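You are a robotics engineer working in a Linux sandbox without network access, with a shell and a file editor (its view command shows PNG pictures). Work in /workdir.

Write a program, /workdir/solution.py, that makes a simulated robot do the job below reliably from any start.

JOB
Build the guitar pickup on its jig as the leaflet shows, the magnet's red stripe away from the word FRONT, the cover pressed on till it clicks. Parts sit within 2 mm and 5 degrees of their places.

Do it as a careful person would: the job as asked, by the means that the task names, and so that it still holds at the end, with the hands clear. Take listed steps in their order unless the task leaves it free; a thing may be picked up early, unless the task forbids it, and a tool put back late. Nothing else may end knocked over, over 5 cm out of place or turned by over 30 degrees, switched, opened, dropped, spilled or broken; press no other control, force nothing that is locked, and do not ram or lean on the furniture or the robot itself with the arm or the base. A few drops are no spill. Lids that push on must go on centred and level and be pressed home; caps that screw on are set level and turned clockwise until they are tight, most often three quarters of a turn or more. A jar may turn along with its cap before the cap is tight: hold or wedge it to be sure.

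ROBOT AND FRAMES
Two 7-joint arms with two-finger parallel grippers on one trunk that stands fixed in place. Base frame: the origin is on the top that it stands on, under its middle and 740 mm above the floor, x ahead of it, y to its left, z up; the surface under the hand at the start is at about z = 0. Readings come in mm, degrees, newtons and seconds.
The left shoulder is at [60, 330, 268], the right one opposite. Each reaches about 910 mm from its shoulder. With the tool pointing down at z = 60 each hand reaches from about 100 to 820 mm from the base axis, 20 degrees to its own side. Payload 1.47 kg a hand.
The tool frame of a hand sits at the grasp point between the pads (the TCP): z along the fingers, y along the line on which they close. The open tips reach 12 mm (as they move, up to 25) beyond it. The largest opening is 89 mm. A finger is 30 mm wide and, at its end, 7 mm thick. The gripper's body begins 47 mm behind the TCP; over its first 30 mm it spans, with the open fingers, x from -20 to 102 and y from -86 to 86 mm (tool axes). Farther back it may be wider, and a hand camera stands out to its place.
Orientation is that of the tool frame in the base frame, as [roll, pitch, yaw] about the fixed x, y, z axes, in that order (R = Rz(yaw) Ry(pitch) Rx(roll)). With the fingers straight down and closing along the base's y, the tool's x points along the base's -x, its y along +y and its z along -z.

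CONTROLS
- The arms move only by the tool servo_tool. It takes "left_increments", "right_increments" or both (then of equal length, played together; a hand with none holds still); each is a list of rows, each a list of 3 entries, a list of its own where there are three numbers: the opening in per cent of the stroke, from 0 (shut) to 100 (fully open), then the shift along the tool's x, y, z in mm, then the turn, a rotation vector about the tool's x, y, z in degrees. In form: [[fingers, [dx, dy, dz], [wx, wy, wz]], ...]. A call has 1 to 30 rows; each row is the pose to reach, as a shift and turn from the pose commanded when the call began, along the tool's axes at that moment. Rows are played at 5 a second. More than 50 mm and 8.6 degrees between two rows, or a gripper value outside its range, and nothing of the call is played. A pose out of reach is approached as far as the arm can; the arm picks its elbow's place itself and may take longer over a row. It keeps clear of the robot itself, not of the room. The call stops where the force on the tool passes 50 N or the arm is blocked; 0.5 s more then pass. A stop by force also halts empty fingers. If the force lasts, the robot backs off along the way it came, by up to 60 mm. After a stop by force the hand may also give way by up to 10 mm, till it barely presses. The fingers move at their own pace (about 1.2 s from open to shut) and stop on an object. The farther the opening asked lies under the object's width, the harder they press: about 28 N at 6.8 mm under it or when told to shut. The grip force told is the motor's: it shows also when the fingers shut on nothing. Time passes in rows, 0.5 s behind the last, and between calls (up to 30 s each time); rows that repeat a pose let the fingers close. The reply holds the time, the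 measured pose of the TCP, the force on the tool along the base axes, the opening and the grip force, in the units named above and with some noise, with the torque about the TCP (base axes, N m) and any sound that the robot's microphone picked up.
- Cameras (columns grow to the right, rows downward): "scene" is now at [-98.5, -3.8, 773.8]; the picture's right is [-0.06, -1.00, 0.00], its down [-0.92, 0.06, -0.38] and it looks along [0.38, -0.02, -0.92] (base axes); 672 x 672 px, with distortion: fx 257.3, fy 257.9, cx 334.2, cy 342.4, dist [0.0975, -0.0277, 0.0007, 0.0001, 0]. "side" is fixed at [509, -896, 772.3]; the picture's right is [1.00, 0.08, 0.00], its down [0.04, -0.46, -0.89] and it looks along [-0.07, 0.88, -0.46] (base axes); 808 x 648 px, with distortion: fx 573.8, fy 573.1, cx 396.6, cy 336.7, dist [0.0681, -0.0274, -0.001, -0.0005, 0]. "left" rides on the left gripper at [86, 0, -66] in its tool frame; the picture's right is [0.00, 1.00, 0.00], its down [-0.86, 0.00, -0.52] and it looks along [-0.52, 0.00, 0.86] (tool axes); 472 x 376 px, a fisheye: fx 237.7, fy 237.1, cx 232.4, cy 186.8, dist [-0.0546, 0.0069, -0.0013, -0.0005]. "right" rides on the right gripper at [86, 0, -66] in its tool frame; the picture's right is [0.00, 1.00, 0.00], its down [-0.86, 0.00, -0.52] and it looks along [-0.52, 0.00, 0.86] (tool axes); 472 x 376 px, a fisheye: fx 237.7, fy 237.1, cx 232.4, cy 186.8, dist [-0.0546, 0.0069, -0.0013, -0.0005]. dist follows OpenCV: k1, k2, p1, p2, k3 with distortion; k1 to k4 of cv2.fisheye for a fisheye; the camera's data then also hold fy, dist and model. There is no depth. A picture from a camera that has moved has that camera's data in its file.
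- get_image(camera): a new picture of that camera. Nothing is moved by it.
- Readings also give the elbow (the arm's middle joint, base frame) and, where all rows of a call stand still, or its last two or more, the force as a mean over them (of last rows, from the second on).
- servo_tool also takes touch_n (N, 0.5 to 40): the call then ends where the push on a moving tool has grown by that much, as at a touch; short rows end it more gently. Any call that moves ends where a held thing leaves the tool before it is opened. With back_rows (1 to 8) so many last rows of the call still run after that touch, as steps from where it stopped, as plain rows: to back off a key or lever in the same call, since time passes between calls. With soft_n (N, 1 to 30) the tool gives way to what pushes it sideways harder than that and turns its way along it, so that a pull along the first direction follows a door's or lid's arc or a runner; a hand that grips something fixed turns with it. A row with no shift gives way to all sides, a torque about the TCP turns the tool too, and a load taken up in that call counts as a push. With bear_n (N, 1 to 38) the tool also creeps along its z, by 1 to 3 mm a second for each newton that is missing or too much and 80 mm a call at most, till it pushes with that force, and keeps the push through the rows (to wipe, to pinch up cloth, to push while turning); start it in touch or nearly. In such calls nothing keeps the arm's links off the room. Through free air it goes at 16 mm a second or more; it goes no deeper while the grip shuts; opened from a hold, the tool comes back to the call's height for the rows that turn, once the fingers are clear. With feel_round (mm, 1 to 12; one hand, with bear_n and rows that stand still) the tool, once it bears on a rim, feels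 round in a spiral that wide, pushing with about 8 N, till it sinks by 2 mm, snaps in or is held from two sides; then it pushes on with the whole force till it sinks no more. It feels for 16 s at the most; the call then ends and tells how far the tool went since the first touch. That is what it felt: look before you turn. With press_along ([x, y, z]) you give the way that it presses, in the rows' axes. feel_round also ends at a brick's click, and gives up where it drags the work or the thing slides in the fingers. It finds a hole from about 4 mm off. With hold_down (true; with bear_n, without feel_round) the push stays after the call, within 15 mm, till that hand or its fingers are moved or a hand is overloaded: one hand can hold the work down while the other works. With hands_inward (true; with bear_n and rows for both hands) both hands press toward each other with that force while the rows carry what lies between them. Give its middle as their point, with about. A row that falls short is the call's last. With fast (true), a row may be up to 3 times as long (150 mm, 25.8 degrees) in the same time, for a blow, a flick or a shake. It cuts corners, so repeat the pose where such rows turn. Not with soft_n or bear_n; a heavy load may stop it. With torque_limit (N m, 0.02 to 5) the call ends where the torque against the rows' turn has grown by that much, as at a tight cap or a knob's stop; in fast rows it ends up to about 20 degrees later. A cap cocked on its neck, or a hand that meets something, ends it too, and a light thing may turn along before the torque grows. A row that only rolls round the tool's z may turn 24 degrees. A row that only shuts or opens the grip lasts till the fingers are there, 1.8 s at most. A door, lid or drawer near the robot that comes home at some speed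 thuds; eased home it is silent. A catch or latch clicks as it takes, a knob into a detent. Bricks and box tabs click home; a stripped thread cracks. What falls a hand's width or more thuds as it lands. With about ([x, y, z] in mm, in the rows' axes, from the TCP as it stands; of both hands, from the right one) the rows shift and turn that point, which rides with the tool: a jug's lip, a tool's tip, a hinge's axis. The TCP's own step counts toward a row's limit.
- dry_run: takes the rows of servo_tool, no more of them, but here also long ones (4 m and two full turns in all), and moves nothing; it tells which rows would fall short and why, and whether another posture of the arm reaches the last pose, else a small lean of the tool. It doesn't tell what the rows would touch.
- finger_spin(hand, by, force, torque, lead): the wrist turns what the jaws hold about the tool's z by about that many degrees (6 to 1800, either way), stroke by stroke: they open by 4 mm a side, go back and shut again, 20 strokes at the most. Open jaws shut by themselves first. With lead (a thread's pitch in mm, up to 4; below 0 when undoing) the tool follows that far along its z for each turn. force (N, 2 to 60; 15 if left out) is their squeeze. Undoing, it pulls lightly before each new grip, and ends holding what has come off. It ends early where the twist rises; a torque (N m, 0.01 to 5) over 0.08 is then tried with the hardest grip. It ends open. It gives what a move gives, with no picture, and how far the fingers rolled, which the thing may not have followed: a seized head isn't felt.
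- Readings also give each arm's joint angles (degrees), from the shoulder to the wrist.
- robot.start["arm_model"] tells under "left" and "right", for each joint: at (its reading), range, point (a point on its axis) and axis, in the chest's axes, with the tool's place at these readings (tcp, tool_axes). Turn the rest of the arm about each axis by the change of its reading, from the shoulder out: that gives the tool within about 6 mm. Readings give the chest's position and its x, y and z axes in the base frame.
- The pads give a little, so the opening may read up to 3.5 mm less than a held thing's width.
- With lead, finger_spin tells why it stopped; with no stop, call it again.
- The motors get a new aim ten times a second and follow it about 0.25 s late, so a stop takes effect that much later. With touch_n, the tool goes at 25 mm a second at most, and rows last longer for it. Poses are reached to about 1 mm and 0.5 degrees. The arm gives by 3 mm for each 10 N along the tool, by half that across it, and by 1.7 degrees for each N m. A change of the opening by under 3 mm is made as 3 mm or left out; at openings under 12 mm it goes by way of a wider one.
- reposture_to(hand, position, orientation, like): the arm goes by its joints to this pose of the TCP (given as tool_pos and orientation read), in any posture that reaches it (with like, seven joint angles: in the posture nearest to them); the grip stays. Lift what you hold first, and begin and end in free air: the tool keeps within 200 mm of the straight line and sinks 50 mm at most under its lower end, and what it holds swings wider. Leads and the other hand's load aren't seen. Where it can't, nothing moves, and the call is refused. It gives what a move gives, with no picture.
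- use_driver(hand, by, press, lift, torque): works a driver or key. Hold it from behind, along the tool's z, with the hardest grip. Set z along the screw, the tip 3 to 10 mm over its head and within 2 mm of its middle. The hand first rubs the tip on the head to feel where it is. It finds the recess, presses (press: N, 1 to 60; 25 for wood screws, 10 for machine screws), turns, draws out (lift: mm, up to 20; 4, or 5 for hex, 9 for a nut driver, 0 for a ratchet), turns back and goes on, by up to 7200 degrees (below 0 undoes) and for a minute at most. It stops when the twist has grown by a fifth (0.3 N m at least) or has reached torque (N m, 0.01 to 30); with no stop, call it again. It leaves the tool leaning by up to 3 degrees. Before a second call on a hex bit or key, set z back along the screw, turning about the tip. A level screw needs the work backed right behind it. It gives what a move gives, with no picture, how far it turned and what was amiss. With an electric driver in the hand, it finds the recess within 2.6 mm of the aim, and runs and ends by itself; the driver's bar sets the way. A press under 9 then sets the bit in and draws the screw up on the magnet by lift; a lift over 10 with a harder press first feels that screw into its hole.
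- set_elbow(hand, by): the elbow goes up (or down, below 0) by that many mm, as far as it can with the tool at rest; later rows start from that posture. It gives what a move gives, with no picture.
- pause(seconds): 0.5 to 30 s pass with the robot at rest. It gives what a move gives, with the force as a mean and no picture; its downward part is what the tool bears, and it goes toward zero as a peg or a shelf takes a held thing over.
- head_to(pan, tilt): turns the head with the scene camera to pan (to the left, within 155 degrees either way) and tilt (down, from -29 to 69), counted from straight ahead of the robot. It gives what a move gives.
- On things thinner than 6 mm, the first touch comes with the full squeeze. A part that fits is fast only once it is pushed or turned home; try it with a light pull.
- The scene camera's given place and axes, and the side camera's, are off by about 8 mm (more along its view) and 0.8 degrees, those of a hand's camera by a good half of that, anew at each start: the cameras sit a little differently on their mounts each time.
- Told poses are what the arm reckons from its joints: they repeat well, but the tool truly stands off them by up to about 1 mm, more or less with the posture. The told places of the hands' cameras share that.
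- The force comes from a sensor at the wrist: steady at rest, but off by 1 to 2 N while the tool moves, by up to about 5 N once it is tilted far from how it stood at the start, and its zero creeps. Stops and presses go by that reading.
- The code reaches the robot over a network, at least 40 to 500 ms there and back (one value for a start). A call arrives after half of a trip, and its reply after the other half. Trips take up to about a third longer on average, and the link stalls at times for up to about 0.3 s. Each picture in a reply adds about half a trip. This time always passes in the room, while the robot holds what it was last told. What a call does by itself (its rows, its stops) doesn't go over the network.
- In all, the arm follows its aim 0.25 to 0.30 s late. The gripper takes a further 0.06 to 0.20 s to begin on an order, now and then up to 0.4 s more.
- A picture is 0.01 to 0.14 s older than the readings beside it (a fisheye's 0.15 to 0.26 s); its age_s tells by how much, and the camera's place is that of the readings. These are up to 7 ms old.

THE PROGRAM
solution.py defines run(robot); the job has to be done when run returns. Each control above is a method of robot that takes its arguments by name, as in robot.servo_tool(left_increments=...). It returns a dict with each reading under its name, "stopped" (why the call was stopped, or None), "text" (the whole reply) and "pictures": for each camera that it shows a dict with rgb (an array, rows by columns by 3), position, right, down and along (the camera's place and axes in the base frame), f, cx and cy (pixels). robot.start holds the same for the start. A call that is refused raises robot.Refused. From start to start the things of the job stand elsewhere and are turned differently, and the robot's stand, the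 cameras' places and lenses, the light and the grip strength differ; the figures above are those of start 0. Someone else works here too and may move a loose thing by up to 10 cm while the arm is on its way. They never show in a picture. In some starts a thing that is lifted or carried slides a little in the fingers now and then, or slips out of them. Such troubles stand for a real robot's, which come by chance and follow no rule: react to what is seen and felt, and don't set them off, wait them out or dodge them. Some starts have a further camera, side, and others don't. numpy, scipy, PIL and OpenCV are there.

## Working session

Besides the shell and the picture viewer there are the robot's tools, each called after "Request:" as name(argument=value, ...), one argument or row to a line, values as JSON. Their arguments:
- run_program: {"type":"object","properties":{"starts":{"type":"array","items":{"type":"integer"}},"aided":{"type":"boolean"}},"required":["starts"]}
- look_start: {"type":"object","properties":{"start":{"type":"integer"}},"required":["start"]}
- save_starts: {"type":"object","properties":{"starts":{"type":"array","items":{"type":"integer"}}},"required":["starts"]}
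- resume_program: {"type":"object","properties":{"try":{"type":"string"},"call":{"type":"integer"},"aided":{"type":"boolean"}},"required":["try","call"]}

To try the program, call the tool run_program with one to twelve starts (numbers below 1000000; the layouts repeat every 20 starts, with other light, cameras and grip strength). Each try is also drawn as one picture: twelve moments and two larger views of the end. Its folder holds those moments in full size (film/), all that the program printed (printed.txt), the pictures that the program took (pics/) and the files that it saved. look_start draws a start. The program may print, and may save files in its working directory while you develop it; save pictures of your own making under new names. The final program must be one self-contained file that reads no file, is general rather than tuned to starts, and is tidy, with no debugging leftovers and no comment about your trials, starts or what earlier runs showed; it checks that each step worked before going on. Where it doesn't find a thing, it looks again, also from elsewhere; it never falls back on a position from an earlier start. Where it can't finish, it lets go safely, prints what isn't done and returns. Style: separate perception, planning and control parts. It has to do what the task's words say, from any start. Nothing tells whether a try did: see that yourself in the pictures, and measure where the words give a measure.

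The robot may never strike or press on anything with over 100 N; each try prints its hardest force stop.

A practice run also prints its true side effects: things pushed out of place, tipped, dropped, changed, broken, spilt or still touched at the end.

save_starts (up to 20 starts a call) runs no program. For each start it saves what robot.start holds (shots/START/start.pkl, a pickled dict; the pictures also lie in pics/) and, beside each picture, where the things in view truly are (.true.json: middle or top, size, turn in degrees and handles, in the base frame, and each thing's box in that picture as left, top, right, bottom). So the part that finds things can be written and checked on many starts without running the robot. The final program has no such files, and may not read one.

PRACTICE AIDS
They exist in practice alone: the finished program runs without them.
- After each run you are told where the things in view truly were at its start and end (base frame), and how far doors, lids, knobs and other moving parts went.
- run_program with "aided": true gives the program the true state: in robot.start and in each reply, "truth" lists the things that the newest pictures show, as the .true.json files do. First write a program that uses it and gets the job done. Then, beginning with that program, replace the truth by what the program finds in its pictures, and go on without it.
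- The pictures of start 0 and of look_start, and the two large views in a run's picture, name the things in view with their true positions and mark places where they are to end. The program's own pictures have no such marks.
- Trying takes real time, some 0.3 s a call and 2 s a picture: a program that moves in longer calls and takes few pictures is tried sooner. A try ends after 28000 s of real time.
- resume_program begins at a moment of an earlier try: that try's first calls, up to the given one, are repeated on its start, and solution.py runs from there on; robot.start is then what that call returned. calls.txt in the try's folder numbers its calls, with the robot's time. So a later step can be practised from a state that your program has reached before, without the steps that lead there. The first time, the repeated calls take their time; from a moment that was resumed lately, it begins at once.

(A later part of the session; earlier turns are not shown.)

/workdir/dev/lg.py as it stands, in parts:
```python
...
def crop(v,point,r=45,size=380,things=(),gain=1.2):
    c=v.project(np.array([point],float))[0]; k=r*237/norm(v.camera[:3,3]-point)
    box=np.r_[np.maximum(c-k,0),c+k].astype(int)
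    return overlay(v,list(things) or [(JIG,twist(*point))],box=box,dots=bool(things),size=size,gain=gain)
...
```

Request:
run_program(
  starts=[340,341,342,343,344,345,346,347,348,349],
  aided=false,
)

```text
start 340: the program ran to its end; ended at 579 s after 374 calls; force stops 0; side effects: none; picture: runs/056_start340/film.png
truly, at the start (base frame, mm): pickup baseplate middle [106.0, 44.0, 16.0], turned -9.0 degrees; bar magnet middle [290.0, 180.0, 20.0], turned 90.0 degrees; black coil bobbin middle [393.0, -1.0, 6.0], turned -63.0 degrees; cream coil bobbin middle [122.0, -39.0, 10.0], turned 69.0 degrees; pickup cover middle [259.0, -136.0, 19.0], turned 103.0 degrees; guitar pickup leaflet middle [544.0, -56.0, 133.0], turned -87.0 degrees; pickup jig middle [245.0, 40.0, 22.0], turned -90.0 degrees; pickup work board middle [245.0, 40.0, 9.0], turned -90.0 degrees; yellow pedal lead middle [264.0, -423.0, 4.0]; yellow patch plug middle [155.0, -402.0, 7.0], turned -90.0 degrees
truly, at the end (base frame, mm): pickup baseplate middle [245.0, 40.0, 38.0], turned -90.0 degrees; bar magnet middle [245.0, 40.0, 39.0], turned -90.0 degrees; black coil bobbin middle [237.0, 40.0, 47.0], turned 90.0 degrees; cream coil bobbin middle [253.0, 40.0, 47.0], turned -90.0 degrees; pickup cover middle [245.0, 40.0, 45.0], turned 90.0 degrees; yellow pedal lead middle [264.0, -423.0, 4.0]; blue pedal lead middle [264.0, 503.0, 4.0]; green pedal lead middle [264.0, -507.0, 4.0]; yellow patch plug middle [155.0, -402.0, 7.0], turned -90.0 degrees; yellow patch plug middle [155.0, -444.0, 7.0], turned -90.0 degrees; blue patch plug middle [155.0, 482.0, 7.0], turned -90.0 degrees; green patch plug middle [155.0, -486.0, 7.0], turned -90.0 degrees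; blue patch plug middle [155.0, 524.0, 7.0], turned -90.0 degrees; red pedal lead middle [264.0, 587.0, 4.0]; green patch plug middle [155.0, -528.0, 7.0], turned -90.0 degrees; red patch plug middle [155.0, 566.0, 7.0], turned -90.0 degrees
truly, parts that move: drum pad set volume knob turns from 0 (shut) to 270 (open) degrees: 0 at the start, 0 to 0 on the way, 0 at the end
The pickup is built, and its cover has clicked.

start 341: the program ran to its end; ended at 455 s after 297 calls; force stops 0; side effects: none; picture: runs/056_start341/film.png
truly, at the start (base frame, mm): pickup baseplate middle [192.0, 174.0, 16.0], turned 98.0 degrees; bar magnet middle [340.0, 130.0, 20.0], turned 90.0 degrees; black coil bobbin middle [403.0, -154.0, 15.0], turned -109.0 degrees; cream coil bobbin middle [200.0, -123.0, 15.0], turned 101.0 degrees; pickup cover middle [311.0, -155.0, 19.0], turned 93.0 degrees; guitar pickup leaflet middle [581.0, 59.0, 133.0], turned -85.0 degrees; pickup jig middle [295.0, -10.0, 22.0], turned -90.0 degrees; pickup work board middle [295.0, -10.0, 9.0], turned -90.0 degrees; yellow pedal lead middle [314.0, -473.0, 4.0]; yellow patch plug middle [205.0, -452.0, 7.0], turned -90.0 degrees; yellow patch plug middle [205.0, -494.0, 7.0], turned -90.0 degrees; green pedal lead middle [314.0, -557.0, 4.0]; green patch plug middle [205.0, -536.0, 7.0], turned -90.0 degrees
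truly, at the end (base frame, mm): pickup baseplate middle [295.0, -10.0, 38.0], turned 90.0 degrees; bar magnet middle [295.0, -10.0, 39.0], turned -90.0 degrees; black coil bobbin middle [287.0, -11.0, 47.0], turned -89.0 degrees; cream coil bobbin middle [303.0, -11.0, 47.0], turned 90.0 degrees; pickup cover middle [295.0, -10.0, 45.0], turned 90.0 degrees; blue pedal lead middle [314.0, 453.0, 4.0]; yellow pedal lead middle [314.0, -473.0, 4.0]; blue patch plug middle [205.0, 432.0, 7.0], turned -90.0 degrees; yellow patch plug middle [205.0, -452.0, 7.0], turned -90.0 degrees; blue patch plug middle [205.0, 474.0, 7.0], turned -90.0 degrees; yellow patch plug middle [205.0, -494.0, 7.0], turned -90.0 degrees; red pedal lead middle [314.0, 537.0, 4.0]; red patch plug middle [205.0, 516.0, 7.0], turned -90.0 degrees; green patch plug middle [205.0, -536.0, 7.0], turned -90.0 degrees; green pedal lead middle [314.0, -557.0, 4.0]; red patch plug middle [205.0, 558.0, 7.0], turned -90.0 degrees
The pickup is built, and its cover has clicked.

start 342: the program ran to its end; ended at 580 s after 417 calls; force stops 0; side effects: none; picture: runs/056_start342/film.png
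truly, at the start (base frame, mm): pickup baseplate middle [113.0, 228.0, 11.0], turned -84.0 degrees; bar magnet middle [290.0, 180.0, 20.0], turned 90.0 degrees; black coil bobbin middle [404.0, 150.0, 6.0], turned 42.0 degrees; cream coil bobbin middle [156.0, -131.0, 15.0], turned 21.0 degrees; pickup cover middle [243.0, -132.0, 19.0], turned -56.0 degrees; guitar pickup leaflet middle [548.0, 63.0, 133.0], turned -89.0 degrees; pickup jig middle [245.0, 40.0, 22.0], turned -90.0 degrees; pickup work board middle [245.0, 40.0, 9.0], turned -90.0 degrees; blue pedal lead middle [264.0, 503.0, 4.0]; blue patch plug middle [155.0, 482.0, 7.0], turned -90.0 degrees
truly, at the end (base frame, mm): pickup baseplate middle [245.0, 40.0, 38.0], turned -90.0 degrees; bar magnet middle [245.0, 40.0, 39.0], turned -90.0 degrees; black coil bobbin middle [237.0, 40.0, 47.0], turned 90.0 degrees; cream coil bobbin middle [253.0, 40.0, 47.0], turned 90.0 degrees; pickup cover middle [245.0, 40.0, 45.0], turned -90.0 degrees; yellow pedal lead middle [264.0, -423.0, 4.0]; blue pedal lead middle [264.0, 503.0, 4.0]; green pedal lead middle [264.0, -507.0, 4.0]; yellow patch plug middle [155.0, -402.0, 7.0], turned -90.0 degrees; yellow patch plug middle [155.0, -444.0, 7.0], turned -90.0 degrees; blue patch plug middle [155.0, 482.0, 7.0], turned -90.0 degrees; green patch plug middle [155.0, -486.0, 7.0], turned -90.0 degrees; blue patch plug middle [155.0, 524.0, 7.0], turned -90.0 degrees; green patch plug middle [155.0, -528.0, 7.0], turned -90.0 degrees; red pedal lead middle [264.0, 587.0, 4.0]; red patch plug middle [155.0, 566.0, 7.0], turned -90.0 degrees
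truly, parts that move: teal box front wall turns from 90 (shut) to 0 (open) degrees: -0 at the start, -0 to -0 on the way, -0 at the end; teal box wall top turns from 90 (shut) to 0 (open) degrees: -0 at the start, -0 to -0 on the way, -0 at the end
The pickup is built, and its cover has clicked.

start 343: the program ran to its end; ended at 449 s after 302 calls; force stops 0; side effects: none; picture: runs/056_start343/film.png
truly, at the start (base frame, mm): pickup baseplate middle [189.0, 96.0, 16.0], turned -2.0 degrees; bar magnet middle [340.0, 230.0, 20.0], turned 90.0 degrees; black coil bobbin middle [378.0, 230.0, 15.0], turned 110.0 degrees; cream coil bobbin middle [259.0, -127.0, 12.0], turned 23.0 degrees; pickup cover middle [297.0, -28.0, 19.0], turned 45.0 degrees; guitar pickup leaflet middle [576.0, 51.0, 133.0], turned -81.0 degrees; pickup jig middle [295.0, 90.0, 22.0], turned -90.0 degrees; pickup work board middle [295.0, 90.0, 9.0], turned -90.0 degrees; blue pedal lead middle [314.0, 553.0, 4.0]; blue patch plug middle [205.0, 532.0, 7.0], turned -90.0 degrees; blue patch plug middle [205.0, 574.0, 7.0], turned -90.0 degrees; red pedal lead middle [314.0, 637.0, 4.0]
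truly, at the end (base frame, mm): pickup baseplate middle [295.0, 90.0, 38.0], turned -90.0 degrees; bar magnet middle [295.0, 90.0, 39.0], turned -91.0 degrees; black coil bobbin middle [287.0, 90.0, 47.0], turned 90.0 degrees; cream coil bobbin middle [303.0, 90.0, 47.0], turned -89.0 degrees; pickup cover middle [295.0, 90.0, 45.0], turned 90.0 degrees; green pedal lead middle [314.0, -457.0, 4.0]; yellow pedal lead middle [314.0, -373.0, 4.0]; green patch plug middle [205.0, -436.0, 7.0], turned -90.0 degrees; yellow patch plug middle [205.0, -394.0, 7.0], turned -90.0 degrees; green patch plug middle [205.0, -478.0, 7.0], turned -90.0 degrees; yellow patch plug middle [205.0, -352.0, 7.0], turned -90.0 degrees; blue patch plug middle [205.0, 532.0, 7.0], turned -90.0 degrees; blue pedal lead middle [314.0, 553.0, 4.0]; blue patch plug middle [205.0, 574.0, 7.0], turned -90.0 degrees; red patch plug middle [205.0, 616.0, 7.0], turned -90.0 degrees; red pedal lead middle [314.0, 637.0, 4.0]
The pickup is built, and its cover has clicked.

start 344: the program ran to its end; ended at 416 s after 296 calls; force stops 0; side effects: none; picture: runs/056_start344/film.png
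truly, at the start (base frame, mm): pickup baseplate middle [206.0, 66.0, 20.0], turned -121.0 degrees; bar magnet middle [340.0, 130.0, 20.0], turned 90.0 degrees; black coil bobbin middle [456.0, -22.0, 6.0], turned 4.0 degrees; cream coil bobbin middle [208.0, -78.0, 15.0], turned -134.0 degrees; pickup cover middle [293.0, -150.0, 19.0], turned -90.0 degrees; guitar pickup leaflet middle [610.0, -11.0, 133.0], turned -92.0 degrees; pickup jig middle [295.0, -10.0, 22.0], turned -90.0 degrees; pickup work board middle [295.0, -10.0, 9.0], turned -90.0 degrees; blue pedal lead middle [314.0, 453.0, 4.0]; blue patch plug middle [205.0, 432.0, 7.0], turned -90.0 degrees; blue patch plug middle [205.0, 474.0, 7.0], turned -90.0 degrees
truly, at the end (base frame, mm): pickup baseplate middle [295.0, -10.0, 38.0], turned -90.0 degrees; bar magnet middle [295.0, -10.0, 39.0], turned -90.0 degrees; black coil bobbin middle [287.0, -10.0, 47.0], turned 90.0 degrees; cream coil bobbin middle [303.0, -10.0, 47.0], turned -90.0 degrees; pickup cover middle [295.0, -10.0, 45.0], turned -90.0 degrees; blue pedal lead middle [314.0, 453.0, 4.0]; yellow pedal lead middle [314.0, -473.0, 4.0]; blue patch plug middle [205.0, 432.0, 7.0], turned -90.0 degrees; yellow patch plug middle [205.0, -452.0, 7.0], turned -90.0 degrees; blue patch plug middle [205.0, 474.0, 7.0], turned -90.0 degrees; yellow patch plug middle [205.0, -494.0, 7.0], turned -90.0 degrees; red pedal lead middle [314.0, 537.0, 4.0]; red patch plug middle [205.0, 516.0, 7.0], turned -90.0 degrees; green patch plug middle [205.0, -536.0, 7.0], turned -90.0 degrees; green pedal lead middle [314.0, -557.0, 4.0]; red patch plug middle [205.0, 558.0, 7.0], turned -90.0 degrees
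The pickup is built, and its cover has clicked.

start 345: the program ran to its end; ended at 593 s after 351 calls; force stops 0; side effects: none; picture: runs/056_start345/film.png
truly, at the start (base frame, mm): pickup baseplate middle [232.0, 161.0, 20.0], turned -127.0 degrees; bar magnet middle [340.0, 130.0, 20.0], turned 90.0 degrees; black coil bobbin middle [433.0, -100.0, 6.0], turned -63.0 degrees; cream coil bobbin middle [158.0, 103.0, 6.0], turned -64.0 degrees; pickup cover middle [312.0, -210.0, 19.0], turned 146.0 degrees; pickup jig middle [295.0, -10.0, 22.0], turned -90.0 degrees; guitar pickup leaflet middle [592.0, -20.0, 133.0], turned -94.0 degrees; pickup work board middle [295.0, -10.0, 9.0], turned -90.0 degrees; blue pedal lead middle [314.0, 453.0, 4.0]; blue patch plug middle [205.0, 432.0, 7.0], turned -90.0 degrees
truly, at the end (base frame, mm): pickup baseplate middle [295.0, -10.0, 38.0], turned -90.0 degrees; bar magnet middle [295.0, -10.0, 39.0], turned -90.0 degrees; black coil bobbin middle [287.0, -9.0, 47.0], turned 90.0 degrees; cream coil bobbin middle [303.0, -10.0, 47.0], turned 90.0 degrees; pickup cover middle [295.0, -10.0, 45.0], turned 90.0 degrees; blue pedal lead middle [314.0, 453.0, 4.0]; yellow pedal lead middle [314.0, -473.0, 4.0]; blue patch plug middle [205.0, 432.0, 7.0], turned -90.0 degrees; yellow patch plug middle [205.0, -452.0, 7.0], turned -90.0 degrees; blue patch plug middle [205.0, 474.0, 7.0], turned -90.0 degrees; yellow patch plug middle [205.0, -494.0, 7.0], turned -90.0 degrees; red pedal lead middle [314.0, 537.0, 4.0]; red patch plug middle [205.0, 516.0, 7.0], turned -90.0 degrees; green patch plug middle [205.0, -536.0, 7.0], turned -90.0 degrees; green pedal lead middle [314.0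, -557.0, 4.0]; red patch plug middle [205.0, 558.0, 7.0], turned -90.0 degrees
truly, parts that move: drum pad set volume knob turns from 0 (shut) to 270 (open) degrees: 0 at the start, 0 to 0 on the way, 0 at the end
The pickup is built, and its cover has clicked.

start 346: the program ran to its end; ended at 429 s after 302 calls; force stops 0; side effects: none; picture: runs/056_start346/film.png
truly, at the start (base frame, mm): pickup baseplate middle [257.0, 217.0, 20.0], turned 145.0 degrees; bar magnet middle [340.0, 180.0, 20.0], turned 90.0 degrees; black coil bobbin middle [445.0, 166.0, 6.0], turned 53.0 degrees; cream coil bobbin middle [170.0, -75.0, 11.0], turned -147.0 degrees; pickup cover middle [281.0, -130.0, 19.0], turned -29.0 degrees; guitar pickup leaflet middle [607.0, -14.0, 133.0], turned -88.0 degrees; pickup jig middle [295.0, 40.0, 22.0], turned -90.0 degrees; pickup work board middle [295.0, 40.0, 9.0], turned -90.0 degrees; blue pedal lead middle [314.0, 503.0, 4.0]
truly, at the end (base frame, mm): pickup baseplate middle [295.0, 40.0, 38.0], turned 90.0 degrees; bar magnet middle [294.0, 40.0, 39.0], turned -90.0 degrees; black coil bobbin middle [287.0, 40.0, 47.0], turned 90.0 degrees; cream coil bobbin middle [302.0, 40.0, 47.0], turned -90.0 degrees; pickup cover middle [295.0, 40.0, 45.0], turned -90.0 degrees; yellow pedal lead middle [314.0, -423.0, 4.0]; yellow patch plug middle [205.0, -402.0, 7.0], turned -90.0 degrees; yellow patch plug middle [205.0, -444.0, 7.0], turned -90.0 degrees; green pedal lead middle [314.0, -507.0, 4.0]; blue pedal lead middle [314.0, 503.0, 4.0]; blue patch plug middle [205.0, 482.0, 7.0], turned -90.0 degrees; green patch plug middle [205.0, -486.0, 7.0], turned -90.0 degrees; blue patch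 plug middle [205.0, 524.0, 7.0], turned -90.0 degrees; green patch plug middle [205.0, -528.0, 7.0], turned -90.0 degrees; red patch plug middle [205.0, 566.0, 7.0], turned -90.0 degrees; red pedal lead middle [314.0, 587.0, 4.0]
The pickup is built, and its cover has clicked.

start 347: the program ran to its end; ended at 445 s after 297 calls; force stops 0; side effects: none; picture: runs/056_start347/film.png
truly, at the start (base frame, mm): pickup baseplate middle [209.0, 136.0, 20.0], turned 104.0 degrees; bar magnet middle [340.0, 130.0, 20.0], turned 90.0 degrees; black coil bobbin middle [387.0, -185.0, 15.0], turned -89.0 degrees; cream coil bobbin middle [189.0, -51.0, 15.0], turned -92.0 degrees; pickup cover middle [293.0, -150.0, 19.0], turned -90.0 degrees; guitar pickup leaflet middle [563.0, -102.0, 133.0], turned -100.0 degrees; pickup jig middle [295.0, -10.0, 22.0], turned -90.0 degrees; pickup work board middle [295.0, -10.0, 9.0], turned -90.0 degrees; blue pedal lead middle [314.0, 453.0, 4.0]; blue patch plug middle [205.0, 432.0, 7.0], turned -90.0 degrees; yellow pedal lead middle [314.0, -473.0, 4.0]
truly, at the end (base frame, mm): pickup baseplate middle [295.0, -10.0, 38.0], turned 90.0 degrees; bar magnet middle [295.0, -10.0, 39.0], turned -90.0 degrees; black coil bobbin middle [287.0, -10.0, 47.0], turned -90.0 degrees; cream coil bobbin middle [303.0, -10.0, 47.0], turned -90.0 degrees; pickup cover middle [295.0, -10.0, 45.0], turned -89.0 degrees; blue pedal lead middle [314.0, 453.0, 4.0]; yellow pedal lead middle [314.0, -473.0, 4.0]; blue patch plug middle [205.0, 432.0, 7.0], turned -90.0 degrees; yellow patch plug middle [205.0, -452.0, 7.0], turned -90.0 degrees; blue patch plug middle [205.0, 474.0, 7.0], turned -90.0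 degrees; yellow patch plug middle [205.0, -494.0, 7.0], turned -90.0 degrees; red pedal lead middle [314.0, 537.0, 4.0]; red patch plug middle [205.0, 516.0, 7.0], turned -90.0 degrees; green patch plug middle [205.0, -536.0, 7.0], turned -90.0 degrees; green pedal lead middle [314.0, -557.0, 4.0]; green patch plug middle [205.0, -578.0, 7.0], turned -90.0 degrees
The pickup is built, and its cover has clicked.

start 348: the program ran to its end; ended at 454 s after 324 calls; force stops 0; side effects: none; picture: runs/056_start348/film.png
truly, at the start (base frame, mm): pickup baseplate middle [181.0, -17.0, 16.0], turned -3.0 degrees; bar magnet middle [340.0, 130.0, 20.0], turned 90.0 degrees; black coil bobbin middle [445.0, 88.0, 6.0], turned -130.0 degrees; cream coil bobbin middle [166.0, -97.0, 7.0], turned 81.0 degrees; pickup cover middle [293.0, -150.0, 19.0], turned -90.0 degrees; guitar pickup leaflet middle [608.0, 5.0, 133.0], turned -89.0 degrees; pickup jig middle [295.0, -10.0, 22.0], turned -90.0 degrees; pickup work board middle [295.0, -10.0, 9.0], turned -90.0 degrees; yellow pedal lead middle [314.0, -473.0, 4.0]; yellow patch plug middle [205.0, -452.0, 7.0], turned -90.0 degrees; blue pedal lead middle [314.0, 453.0, 4.0]; yellow patch plug middle [205.0, -494.0, 7.0], turned -90.0 degrees
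truly, at the end (base frame, mm): pickup baseplate middle [295.0, -10.0, 38.0], turned -90.0 degrees; bar magnet middle [295.0, -10.0, 39.0], turned -89.0 degrees; black coil bobbin middle [287.0, -10.0, 47.0], turned -90.0 degrees; cream coil bobbin middle [303.0, -10.0, 47.0], turned 90.0 degrees; pickup cover middle [295.0, -10.0, 45.0], turned -90.0 degrees; blue pedal lead middle [314.0, 453.0, 4.0]; yellow pedal lead middle [314.0, -473.0, 4.0]; blue patch plug middle [205.0, 432.0, 7.0], turned -90.0 degrees; yellow patch plug middle [205.0, -452.0, 7.0], turned -90.0 degrees; blue patch plug middle [205.0, 474.0, 7.0], turned -90.0 degrees; yellow patch plug middle [205.0, -494.0, 7.0], turned -90.0 degrees; red patch plug middle [205.0, 516.0, 7.0], turned -90.0 degrees; red pedal lead middle [314.0, 537.0, 4.0]; green patch plug middle [205.0, -536.0, 7.0], turned -90.0 degrees; green pedal lead middle [314.0, -557.0, 4.0]; red patch plug middle [205.0, 558.0, 7.0], turned -90.0 degrees
truly, parts that move: teal box left front ear turns from 90 (shut) to 0 (open) degrees: -0 at the start, -0 to -0 on the way, -0 at the end; teal box left side turns from 90 (shut) to 0 (open) degrees: 0 at the start, 0 to 0 on the way, 0 at the end
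The pickup is built, and its cover has clicked.

start 349: the program ran to its end; ended at 547 s after 358 calls; force stops 0; side effects: none; picture: runs/056_start349/film.png
truly, at the start (base frame, mm): pickup baseplate middle [156.0, 56.0, 16.0], turned -129.0 degrees; bar magnet middle [340.0, 230.0, 20.0], turned 90.0 degrees; black coil bobbin middle [438.0, 0.0, 6.0], turned -96.0 degrees; cream coil bobbin middle [313.0, -136.0, 6.0], turned 24.0 degrees; pickup cover middle [283.0, -37.0, 19.0], turned 16.0 degrees; guitar pickup leaflet middle [586.0, 68.0, 133.0], turned -93.0 degrees; pickup jig middle [295.0, 90.0, 22.0], turned -90.0 degrees; pickup work board middle [295.0, 90.0, 9.0], turned -90.0 degrees; yellow pedal lead middle [314.0, -373.0, 4.0]; drum pad set volume knob middle [811.0, -170.0, 84.0], turned to 0.0 degrees (shut 0.0, open 270.0); yellow patch plug middle [205.0, -352.0, 7.0], turned -90.0 degrees; blue pedal lead middle [314.0, 553.0, 4.0]; yellow patch plug middle [205.0, -394.0, 7.0], turned -90.0 degrees; drum pad set power switch middle [806.0, -320.0, 90.0], turned to -0.0 degrees (shut 0.0, open 36.0); green pedal lead middle [314.0, -457.0, 4.0]
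truly, at the end (base frame, mm): pickup baseplate middle [295.0, 90.0, 38.0], turned 90.0 degrees; bar magnet middle [295.0, 90.0, 39.0], turned -90.0 degrees; black coil bobbin middle [287.0, 90.0, 47.0], turned 90.0 degrees; cream coil bobbin middle [303.0, 90.0, 47.0], turned -90.0 degrees; pickup cover middle [295.0, 90.0, 45.0], turned -91.0 degrees; green pedal lead middle [314.0, -457.0, 4.0]; yellow pedal lead middle [314.0, -373.0, 4.0]; green patch plug middle [205.0, -436.0, 7.0], turned -90.0 degrees; yellow patch plug middle [205.0, -394.0, 7.0], turned -90.0 degrees; green patch plug middle [205.0, -478.0, 7.0], turned -90.0 degrees; yellow patch plug middle [205.0, -352.0, 7.0], turned -90.0 degrees; blue patch plug middle [205.0, 532.0, 7.0], turned -90.0 degrees; blue pedal lead middle [314.0, 553.0, 4.0]; blue patch plug middle [205.0, 574.0, 7.0], turned -90.0 degrees; red patch plug middle [205.0, 616.0, 7.0], turned -90.0 degrees; red pedal lead middle [314.0, 637.0, 4.0]
truly, parts that move: drum pad set volume knob turns from 0 (shut) to 270 (open) degrees: 0 at the start, 0 to 0 on the way, 0 at the end; drum pad set power switch turns from 0 (shut) to 36 (open) degrees: -0 at the start, -0 to -0 on the way, -0 at the end
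Trying again: the cover has been moved.
The pickup is built, and its cover has clicked.
```

Request:
run_program(
  starts=[350,351,352,353,354,355,356,357,358,359],
  aided=false,
)

```text
start 350: the program ran to its end; ended at 598 s after 372 calls; force stops 0; side effects: none; picture: runs/057_start350/film.png
truly, at the start (base frame, mm): pickup baseplate middle [174.0, 37.0, 16.0], turned -24.0 degrees; bar magnet middle [340.0, 130.0, 20.0], turned 90.0 degrees; black coil bobbin middle [436.0, -181.0, 6.0], turned 171.0 degrees; cream coil bobbin middle [180.0, -44.0, 12.0], turned -115.0 degrees; pickup cover middle [302.0, -196.0, 19.0], turned -76.0 degrees; guitar pickup leaflet middle [579.0, -15.0, 133.0], turned -91.0 degrees; pickup jig middle [295.0, -10.0, 22.0], turned -90.0 degrees; pickup work board middle [295.0, -10.0, 9.0], turned -90.0 degrees; yellow pedal lead middle [314.0, -473.0, 4.0]; yellow patch plug middle [205.0, -452.0, 7.0], turned -90.0 degrees; yellow patch plug middle [205.0, -494.0, 7.0], turned -90.0 degrees; green pedal lead middle [314.0, -557.0, 4.0]; drum pad set volume knob middle [811.0, -270.0, 84.0], turned to 0.0 degrees (shut 0.0, open 270.0)
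truly, at the end (base frame, mm): pickup baseplate middle [295.0, -10.0, 38.0], turned -90.0 degrees; bar magnet middle [295.0, -10.0, 39.0], turned -90.0 degrees; black coil bobbin middle [287.0, -10.0, 47.0], turned -90.0 degrees; cream coil bobbin middle [303.0, -10.0, 47.0], turned -89.0 degrees; pickup cover middle [295.0, -10.0, 45.0], turned -89.0 degrees; blue pedal lead middle [314.0, 453.0, 4.0]; yellow pedal lead middle [314.0, -473.0, 4.0]; blue patch plug middle [205.0, 432.0, 7.0], turned -90.0 degrees; yellow patch plug middle [205.0, -452.0, 7.0], turned -90.0 degrees; blue patch plug middle [205.0, 474.0, 7.0], turned -90.0 degrees; yellow patch plug middle [205.0, -494.0, 7.0], turned -90.0 degrees; red patch plug middle [205.0, 516.0, 7.0], turned -90.0 degrees; red pedal lead middle [314.0, 537.0, 4.0]; green patch plug middle [205.0, -536.0, 7.0], turned -90.0 degrees; green pedal lead middle [314.0, -557.0, 4.0]; red patch plug middle [205.0, 558.0, 7.0], turned -90.0 degrees
truly, parts that move: drum pad set volume knob turns from 0 (shut) to 270 (open) degrees: 0 at the start, 0 to 0 on the way, 0 at the end
The pickup is built, and its cover has clicked.

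start 351: the program ran to its end; ended at 416 s after 299 calls; force stops 0; side effects: none; picture: runs/057_start351/film.png
truly, at the start (base frame, mm): pickup baseplate middle [188.0, 73.0, 16.0], turned -127.0 degrees; bar magnet middle [340.0, 130.0, 20.0], turned 90.0 degrees; black coil bobbin middle [451.0, 34.0, 6.0], turned -158.0 degrees; cream coil bobbin middle [157.0, 215.0, 6.0], turned -89.0 degrees; pickup cover middle [293.0, -150.0, 19.0], turned -90.0 degrees; guitar pickup leaflet middle [596.0, 22.0, 133.0], turned -91.0 degrees; pickup jig middle [295.0, -10.0, 22.0], turned -90.0 degrees; blue pedal lead middle [314.0, 453.0, 4.0]; pickup work board middle [295.0, -10.0, 9.0], turned -90.0 degrees; blue patch plug middle [205.0, 432.0, 7.0], turned -90.0 degrees; red pedal lead middle [314.0, 537.0, 4.0]; blue patch plug middle [205.0, 474.0, 7.0], turned -90.0 degrees; red patch plug middle [205.0, 516.0, 7.0], turned -90.0 degrees; red patch plug middle [205.0, 558.0, 7.0], turned -90.0 degrees; drum pad set volume knob middle [811.0, -270.0, 84.0], turned to 0.0 degrees (shut 0.0, open 270.0)
truly, at the end (base frame, mm): pickup baseplate middle [295.0, -10.0, 38.0], turned -90.0 degrees; bar magnet middle [295.0, -10.0, 39.0], turned -90.0 degrees; black coil bobbin middle [287.0, -10.0, 47.0], turned -90.0 degrees; cream coil bobbin middle [302.0, -10.0, 47.0], turned -90.0 degrees; pickup cover middle [295.0, -10.0, 45.0], turned -89.0 degrees; blue pedal lead middle [314.0, 453.0, 4.0]; yellow pedal lead middle [314.0, -473.0, 4.0]; blue patch plug middle [205.0, 432.0, 7.0], turned -90.0 degrees; yellow patch plug middle [205.0, -452.0, 7.0], turned -90.0 degrees; blue patch plug middle [205.0, 474.0, 7.0], turned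 -90.0 degrees; yellow patch plug middle [205.0, -494.0, 7.0], turned -90.0 degrees; red pedal lead middle [314.0, 537.0, 4.0]; red patch plug middle [205.0, 516.0, 7.0], turned -90.0 degrees; green patch plug middle [205.0, -536.0, 7.0], turned -90.0 degrees; green pedal lead middle [314.0, -557.0, 4.0]; red patch plug middle [205.0, 558.0, 7.0], turned -90.0 degrees
truly, parts that move: drum pad set volume knob turns from 0 (shut) to 270 (open) degrees: 0 at the start, 0 to 0 on the way, 0 at the end
The pickup is built, and its cover has clicked.

start 352: the program ran to its end; ended at 571 s after 374 calls; force stops 0; side effects: none; picture: runs/057_start352/film.png
truly, at the start (base frame, mm): pickup baseplate middle [111.0, -11.0, 11.0], turned -91.0 degrees; bar magnet middle [290.0, 180.0, 20.0], turned 90.0 degrees; black coil bobbin middle [383.0, -37.0, 6.0], turned -67.0 degrees; cream coil bobbin middle [118.0, -150.0, 6.0], turned -110.0 degrees; pickup cover middle [248.0, -112.0, 19.0], turned -43.0 degrees; guitar pickup leaflet middle [525.0, 130.0, 133.0], turned -92.0 degrees; pickup jig middle [245.0, 40.0, 22.0], turned -90.0 degrees; pickup work board middle [245.0, 40.0, 9.0], turned -90.0 degrees; yellow pedal lead middle [264.0, -423.0, 4.0]; yellow patch plug middle [155.0, -402.0, 7.0], turned -90.0 degrees
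truly, at the end (base frame, mm): pickup baseplate middle [245.0, 40.0, 38.0], turned -90.0 degrees; bar magnet middle [245.0, 40.0, 39.0], turned -90.0 degrees; black coil bobbin middle [237.0, 40.0, 47.0], turned 90.0 degrees; cream coil bobbin middle [253.0, 40.0, 47.0], turned 90.0 degrees; pickup cover middle [245.0, 40.0, 45.0], turned 90.0 degrees; yellow pedal lead middle [264.0, -423.0, 4.0]; blue pedal lead middle [264.0, 503.0, 4.0]; green pedal lead middle [264.0, -507.0, 4.0]; yellow patch plug middle [155.0, -402.0, 7.0], turned -90.0 degrees; yellow patch plug middle [155.0, -444.0, 7.0], turned -90.0 degrees; green patch plug middle [155.0, -486.0, 7.0], turned -90.0 degrees; green patch plug middle [155.0, -528.0, 7.0], turned -90.0 degrees; red pedal lead middle [264.0, 587.0, 4.0]; red patch plug middle [155.0, 566.0, 7.0], turned -90.0 degrees; red patch plug middle [155.0, 608.0, 7.0], turned -90.0 degrees; guitar pickup leaflet middle [525.0, 130.0, 133.0], turned -92.0 degrees
truly, parts that move: drum pad set volume knob turns from 0 (shut) to 270 (open) degrees: 0 at the start, 0 to 0 on the way, 0 at the end
The pickup is built, and its cover has clicked.

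start 353: the program ran to its end; ended at 542 s after 332 calls; force stops 0; side effects: none; picture: runs/057_start353/film.png
truly, at the start (base frame, mm): pickup baseplate middle [145.0, 38.0, 16.0], turned -38.0 degrees; bar magnet middle [290.0, 180.0, 20.0], turned 90.0 degrees; black coil bobbin middle [316.0, -150.0, 15.0], turned 84.0 degrees; cream coil bobbin middle [120.0, -72.0, 11.0], turned -41.0 degrees; pickup cover middle [252.0, -153.0, 19.0], turned -116.0 degrees; guitar pickup leaflet middle [516.0, 34.0, 133.0], turned -96.0 degrees; pickup jig middle [245.0, 40.0, 22.0], turned -90.0 degrees; pickup work board middle [245.0, 40.0, 9.0], turned -90.0 degrees; yellow pedal lead middle [264.0, -423.0, 4.0]; yellow patch plug middle [155.0, -402.0, 7.0], turned -90.0 degrees; green pedal lead middle [264.0, -507.0, 4.0]; yellow patch plug middle [155.0, -444.0, 7.0], turned -90.0 degrees; drum pad set volume knob middle [761.0, -220.0, 84.0], turned to 0.0 degrees (shut 0.0, open 270.0); green patch plug middle [155.0, -486.0, 7.0], turned -90.0 degrees
truly, at the end (base frame, mm): pickup baseplate middle [245.0, 40.0, 38.0], turned -90.0 degrees; bar magnet middle [245.0, 40.0, 39.0], turned -90.0 degrees; black coil bobbin middle [237.0, 40.0, 47.0], turned 90.0 degrees; cream coil bobbin middle [253.0, 40.0, 47.0], turned 90.0 degrees; pickup cover middle [245.0, 40.0, 45.0], turned -90.0 degrees; yellow pedal lead middle [264.0, -423.0, 4.0]; green pedal lead middle [264.0, -507.0, 4.0]; blue pedal lead middle [264.0, 503.0, 4.0]; yellow patch plug middle [155.0, -402.0, 7.0], turned -90.0 degrees; yellow patch plug middle [155.0, -444.0, 7.0], turned -90.0 degrees; green patch plug middle [155.0, -486.0, 7.0], turned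 -90.0 degrees; blue patch plug middle [155.0, 482.0, 7.0], turned -90.0 degrees; blue patch plug middle [155.0, 524.0, 7.0], turned -90.0 degrees; green patch plug middle [155.0, -528.0, 7.0], turned -90.0 degrees; red pedal lead middle [264.0, 587.0, 4.0]; red patch plug middle [155.0, 566.0, 7.0], turned -90.0 degrees
truly, parts that move: drum pad set volume knob turns from 0 (shut) to 270 (open) degrees: 0 at the start, 0 to 0 on the way, 0 at the end
The pickup is built, and its cover has clicked.

start 354: the program ran to its end; ended at 529 s after 374 calls; force stops 0; side effects: none; picture: runs/057_start354/film.png
truly, at the start (base frame, mm): pickup baseplate middle [87.0, 71.0, 16.0], turned 22.0 degrees; bar magnet middle [240.0, 180.0, 20.0], turned 90.0 degrees; black coil bobbin middle [355.0, -38.0, 6.0], turned -110.0 degrees; cream coil bobbin middle [145.0, -133.0, 15.0], turned -107.0 degrees; pickup cover middle [193.0, -100.0, 19.0], turned -90.0 degrees; guitar pickup leaflet middle [493.0, -16.0, 133.0], turned -89.0 degrees; pickup jig middle [195.0, 40.0, 22.0], turned -90.0 degrees; pickup work board middle [195.0, 40.0, 9.0], turned -90.0 degrees; drum pad set volume knob middle [711.0, -220.0, 84.0], turned to 0.0 degrees (shut 0.0, open 270.0)
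truly, at the end (base frame, mm): pickup baseplate middle [195.0, 40.0, 38.0], turned -90.0 degrees; bar magnet middle [195.0, 40.0, 39.0], turned -90.0 degrees; black coil bobbin middle [187.0, 40.0, 47.0], turned -89.0 degrees; cream coil bobbin middle [203.0, 40.0, 47.0], turned 90.0 degrees; pickup cover middle [195.0, 40.0, 45.0], turned -90.0 degrees; yellow pedal lead middle [214.0, -423.0, 4.0]; blue pedal lead middle [214.0, 503.0, 4.0]; green pedal lead middle [214.0, -507.0, 4.0]; yellow patch plug middle [105.0, -402.0, 7.0], turned -90.0 degrees; yellow patch plug middle [105.0, -444.0, 7.0], turned -90.0 degrees; red pedal lead middle [214.0, 587.0, 4.0]; blue patch plug middle [105.0, 482.0, 7.0], turned -90.0 degrees; green patch plug middle [105.0, -486.0, 7.0], turned -90.0 degrees; blue patch plug middle [105.0, 524.0, 7.0], turned -90.0 degrees; green patch plug middle [105.0, -528.0, 7.0], turned -90.0 degrees; red patch plug middle [105.0, 566.0, 7.0], turned -90.0 degrees
truly, parts that move: drum pad set volume knob turns from 0 (shut) to 270 (open) degrees: 0 at the start, 0 to 0 on the way, 0 at the end
Trying again: the right hand did not get through (stopped in row 3 (right hand): the held thing left the tool; the commanded pose is now the measured one).
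The pickup is built, and its cover has clicked.

start 355: the program ran to its end; ended at 740 s after 421 calls; force stops 0; side effects: none; picture: runs/057_start355/film.png
truly, at the start (base frame, mm): pickup baseplate middle [161.0, 25.0, 16.0], turned -33.0 degrees; bar magnet middle [340.0, 130.0, 20.0], turned 90.0 degrees; black coil bobbin middle [456.0, -62.0, 6.0], turned -176.0 degrees; cream coil bobbin middle [209.0, -82.0, 15.0], turned 106.0 degrees; pickup cover middle [305.0, -188.0, 19.0], turned 26.0 degrees; guitar pickup leaflet middle [605.0, -36.0, 133.0], turned -92.0 degrees; pickup jig middle [295.0, -10.0, 22.0], turned -90.0 degrees; pickup work board middle [295.0, -10.0, 9.0], turned -90.0 degrees; blue pedal lead middle [314.0, 453.0, 4.0]; blue patch plug middle [205.0, 432.0, 7.0], turned -90.0 degrees
truly, at the end (base frame, mm): pickup baseplate middle [295.0, -10.0, 38.0], turned -90.0 degrees; bar magnet middle [295.0, -10.0, 39.0], turned -90.0 degrees; black coil bobbin middle [287.0, -10.0, 47.0], turned -90.0 degrees; cream coil bobbin middle [303.0, -10.0, 47.0], turned 90.0 degrees; pickup cover middle [295.0, -10.0, 45.0], turned -90.0 degrees; blue pedal lead middle [314.0, 453.0, 4.0]; yellow pedal lead middle [314.0, -473.0, 4.0]; blue patch plug middle [205.0, 432.0, 7.0], turned -90.0 degrees; yellow patch plug middle [205.0, -452.0, 7.0], turned -90.0 degrees; blue patch plug middle [205.0, 474.0, 7.0], turned -90.0 degrees; yellow patch plug middle [205.0, -494.0, 7.0], turned -90.0 degrees; red pedal lead middle [314.0, 537.0, 4.0]; red patch plug middle [205.0, 516.0, 7.0], turned -90.0 degrees; green patch plug middle [205.0, -536.0, 7.0], turned -90.0 degrees; green pedal lead middle [314.0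, -557.0, 4.0]; red patch plug middle [205.0, 558.0, 7.0], turned -90.0 degrees
truly, parts that move: drum pad set volume knob turns from 0 (shut) to 270 (open) degrees: 0 at the start, 0 to 0 on the way, 0 at the end; teal box left lid wing turns from 90 (shut) to 0 (open) degrees: 0 at the start, 0 to 0 on the way, 0 at the end
Trying again: the left hand did not get through (stopped in row 5 (left hand): the held thing left the tool; the commanded pose is now the measured one).
Trying again: the left hand did not get through (stopped in row 18 (left hand): the held thing left the tool; the commanded pose is now the measured one).
The pickup is built, and its cover has clicked.

start 356: the program ran to its end; ended at 567 s after 333 calls; force stops 0; side effects: none; picture: runs/057_start356/film.png
truly, at the start (base frame, mm): pickup baseplate middle [161.0, 232.0, 11.0], turned 63.0 degrees; bar magnet middle [340.0, 180.0, 20.0], turned 90.0 degrees; black coil bobbin middle [454.0, -50.0, 6.0], turned -133.0 degrees; cream coil bobbin middle [157.0, -154.0, 6.0], turned 118.0 degrees; pickup cover middle [285.0, -153.0, 19.0], turned 6.0 degrees; pickup jig middle [295.0, 40.0, 22.0], turned -90.0 degrees; pickup work board middle [295.0, 40.0, 9.0], turned -90.0 degrees; guitar pickup leaflet middle [604.0, -11.0, 133.0], turned -91.0 degrees; blue pedal lead middle [314.0, 503.0, 4.0]; blue patch plug middle [205.0, 482.0, 7.0], turned -90.0 degrees; yellow pedal lead middle [314.0, -423.0, 4.0]; yellow patch plug middle [205.0, -402.0, 7.0], turned -90.0 degrees; blue patch plug middle [205.0, 524.0, 7.0], turned -90.0 degrees
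truly, at the end (base frame, mm): pickup baseplate middle [295.0, 40.0, 38.0], turned 90.0 degrees; bar magnet middle [295.0, 41.0, 39.0], turned -90.0 degrees; black coil bobbin middle [287.0, 40.0, 47.0], turned -90.0 degrees; cream coil bobbin middle [303.0, 40.0, 47.0], turned -89.0 degrees; pickup cover middle [295.0, 40.0, 45.0], turned -90.0 degrees; yellow pedal lead middle [314.0, -423.0, 4.0]; yellow patch plug middle [205.0, -402.0, 7.0], turned -90.0 degrees; yellow patch plug middle [205.0, -444.0, 7.0], turned -90.0 degrees; blue pedal lead middle [314.0, 503.0, 4.0]; blue patch plug middle [205.0, 482.0, 7.0], turned -90.0 degrees; green pedal lead middle [314.0, -507.0, 4.0]; green patch plug middle [205.0, -486.0, 7.0], turned -90.0 degrees; blue patch plug middle [205.0, 524.0, 7.0], turned -90.0 degrees; green patch plug middle [205.0, -528.0, 7.0], turned -90.0 degrees; red patch plug middle [205.0, 566.0, 7.0], turned -90.0 degrees; red pedal lead middle [314.0, 587.0, 4.0]
truly, parts that move: drum pad set volume knob turns from 0 (shut) to 270 (open) degrees: 0 at the start, 0 to 0 on the way, 0 at the end
The pickup is built, and its cover has clicked.

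start 357: the program ran to its end; ended at 536 s after 379 calls; force stops 0; side effects: none; picture: runs/057_start357/film.png
truly, at the start (base frame, mm): pickup baseplate middle [270.0, 139.0, 20.0], turned 179.0 degrees; bar magnet middle [340.0, 180.0, 20.0], turned 90.0 degrees; black coil bobbin middle [421.0, -154.0, 11.0], turned 45.0 degrees; cream coil bobbin middle [200.0, 72.0, 15.0], turned -169.0 degrees; pickup cover middle [293.0, -100.0, 19.0], turned -90.0 degrees; guitar pickup leaflet middle [580.0, 98.0, 133.0], turned -89.0 degrees; pickup jig middle [295.0, 40.0, 22.0], turned -90.0 degrees; pickup work board middle [295.0, 40.0, 9.0], turned -90.0 degrees; blue pedal lead middle [314.0, 503.0, 4.0]
truly, at the end (base frame, mm): pickup baseplate middle [295.0, 40.0, 38.0], turned -90.0 degrees; bar magnet middle [295.0, 40.0, 39.0], turned -90.0 degrees; black coil bobbin middle [287.0, 41.0, 47.0], turned 90.0 degrees; cream coil bobbin middle [303.0, 40.0, 47.0], turned -90.0 degrees; pickup cover middle [295.0, 40.0, 45.0], turned -90.0 degrees; yellow pedal lead middle [314.0, -423.0, 4.0]; yellow patch plug middle [205.0, -402.0, 7.0], turned -90.0 degrees; yellow patch plug middle [205.0, -444.0, 7.0], turned -90.0 degrees; blue pedal lead middle [314.0, 503.0, 4.0]; green pedal lead middle [314.0, -507.0, 4.0]; blue patch plug middle [205.0, 482.0, 7.0], turned -90.0 degrees; green patch plug middle [205.0, -486.0, 7.0], turned -90.0 degrees; blue patch plug middle [205.0, 524.0, 7.0], turned -90.0 degrees; green patch plug middle [205.0, -528.0, 7.0], turned -90.0 degrees; red patch plug middle [205.0, 566.0, 7.0], turned -90.0 degrees; red pedal lead middle [314.0, 587.0, 4.0]
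Trying again: the left hand did not get through (stopped in row 7 (left hand): the held thing left the tool; the commanded pose is now the measured one).
The pickup is built, and its cover has clicked.

start 358: the program ran to its end; ended at 479 s after 344 calls; force stops 0; side effects: none; picture: runs/057_start358/film.png
truly, at the start (base frame, mm): pickup baseplate middle [220.0, -69.0, 20.0], turned 174.0 degrees; bar magnet middle [340.0, 230.0, 20.0], turned 90.0 degrees; black coil bobbin middle [404.0, 213.0, 15.0], turned -1.0 degrees; cream coil bobbin middle [161.0, 219.0, 6.0], turned -98.0 degrees; pickup cover middle [317.0, -100.0, 19.0], turned 145.0 degrees; guitar pickup leaflet middle [593.0, 94.0, 133.0], turned -85.0 degrees; pickup jig middle [295.0, 90.0, 22.0], turned -90.0 degrees; pickup work board middle [295.0, 90.0, 9.0], turned -90.0 degrees; blue pedal lead middle [314.0, 553.0, 4.0]; blue patch plug middle [205.0, 532.0, 7.0], turned -90.0 degrees; blue patch plug middle [205.0, 574.0, 7.0], turned -90.0 degrees; yellow pedal lead middle [314.0, -373.0, 4.0]; red pedal lead middle [314.0, 637.0, 4.0]; red patch plug middle [205.0, 616.0, 7.0], turned -90.0 degrees
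truly, at the end (base frame, mm): pickup baseplate middle [295.0, 90.0, 38.0], turned 90.0 degrees; bar magnet middle [295.0, 90.0, 39.0], turned -90.0 degrees; black coil bobbin middle [287.0, 90.0, 47.0], turned 90.0 degrees; cream coil bobbin middle [303.0, 89.0, 47.0], turned -90.0 degrees; pickup cover middle [295.0, 90.0, 45.0], turned -90.0 degrees; green pedal lead middle [314.0, -457.0, 4.0]; yellow pedal lead middle [314.0, -373.0, 4.0]; green patch plug middle [205.0, -436.0, 7.0], turned -90.0 degrees; yellow patch plug middle [205.0, -394.0, 7.0], turned -90.0 degrees; green patch plug middle [205.0, -478.0, 7.0], turned -90.0 degrees; yellow patch plug middle [205.0, -352.0, 7.0], turned -90.0 degrees; blue patch plug middle [205.0, 532.0, 7.0], turned -90.0 degrees; blue pedal lead middle [314.0, 553.0, 4.0]; blue patch plug middle [205.0, 574.0, 7.0], turned -90.0 degrees; red patch plug middle [205.0, 616.0, 7.0], turned -90.0 degrees; red pedal lead middle [314.0, 637.0, 4.0]
The pickup is built, and its cover has clicked.

start 359: the program ran to its end; ended at 446 s after 307 calls; force stops 0; side effects: none; picture: runs/057_start359/film.png
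truly, at the start (base frame, mm): pickup baseplate middle [157.0, 96.0, 11.0], turned -85.0 degrees; bar magnet middle [340.0, 130.0, 20.0], turned 90.0 degrees; black coil bobbin middle [446.0, 56.0, 6.0], turned 145.0 degrees; cream coil bobbin middle [201.0, -10.0, 15.0], turned -123.0 degrees; pickup cover middle [293.0, -150.0, 19.0], turned -90.0 degrees; pickup jig middle [295.0, -10.0, 22.0], turned -90.0 degrees; pickup work board middle [295.0, -10.0, 9.0], turned -90.0 degrees; guitar pickup leaflet middle [600.0, 64.0, 133.0], turned -90.0 degrees; blue pedal lead middle [314.0, 453.0, 4.0]
truly, at the end (base frame, mm): pickup baseplate middle [295.0, -10.0, 38.0], turned -90.0 degrees; bar magnet middle [295.0, -10.0, 39.0], turned -90.0 degrees; black coil bobbin middle [287.0, -10.0, 47.0], turned -90.0 degrees; cream coil bobbin middle [302.0, -10.0, 47.0], turned -90.0 degrees; pickup cover middle [295.0, -10.0, 45.0], turned -90.0 degrees; blue pedal lead middle [314.0, 453.0, 4.0]; yellow pedal lead middle [314.0, -473.0, 4.0]; blue patch plug middle [205.0, 432.0, 7.0], turned -90.0 degrees; yellow patch plug middle [205.0, -452.0, 7.0], turned -90.0 degrees; blue patch plug middle [205.0, 474.0, 7.0], turned -90.0 degrees; yellow patch plug middle [205.0, -494.0, 7.0], turned -90.0 degrees; red pedal lead middle [314.0, 537.0, 4.0]; red patch plug middle [205.0, 516.0, 7.0], turned -90.0 degrees; green patch plug middle [205.0, -536.0, 7.0], turned -90.0 degrees; green pedal lead middle [314.0, -557.0, 4.0]; red patch plug middle [205.0, 558.0, 7.0], turned -90.0 degrees
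The pickup is built, and its cover has clicked.
```

```bash
cd /workdir && cmp solution.py dev/final_v7.py && cmp solution.py runs/057_start359/solution.py && echo same; ls runs/057_start355/pics | grep png | cut -c1-3 | tr '\n' ' '; echo; cat runs/056_*/printed.txt runs/057_*/printed.txt | cut -c1-60 | sort | uniq -c; python - <<'E'
import glob
from PIL import Image,ImageDraw
fs=sorted(f for f in glob.glob('/workdir/runs/057_start355/pics/*.png') if not f.split('/')[-1].startswith('000'))[14:]
n=len(fs); c=8; r=(n+c-1)//c
M=Image.new('RGB',(c*200,r*200))
for k,f in enumerate(fs):
    im=Image.open(f).convert('RGB').crop((132,80,332,280)); ImageDraw.Draw(im).text((3,3),f.split('/')[-1][:5],fill='yellow'); M.paste(im,(k%c*200,k//c*200))
M.save('/tmp/m.png')
E
```

```text
same
000 000 000 000 007 008 022 025 029 033 036 040 056 059 063 066 070 074 078 082 088 095 100 118 121 124 128 135 142 150 168 172 175 178 182 185 189 193 199 205 216 219 223 226 230 233 236 240 246 253 262 266 269 272 279 285 303 306 312 318 323 340 343 346 349 355 361 366 376 394 397 400 403 409 415 420 443 446 462 465 
     20 The pickup is built, and its cover has clicked.
      1 Trying again: the cover has been moved.
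      3 Trying again: the left hand did not get through (stopped in 
      1 Trying again: the right hand did not get through (stopped in
```

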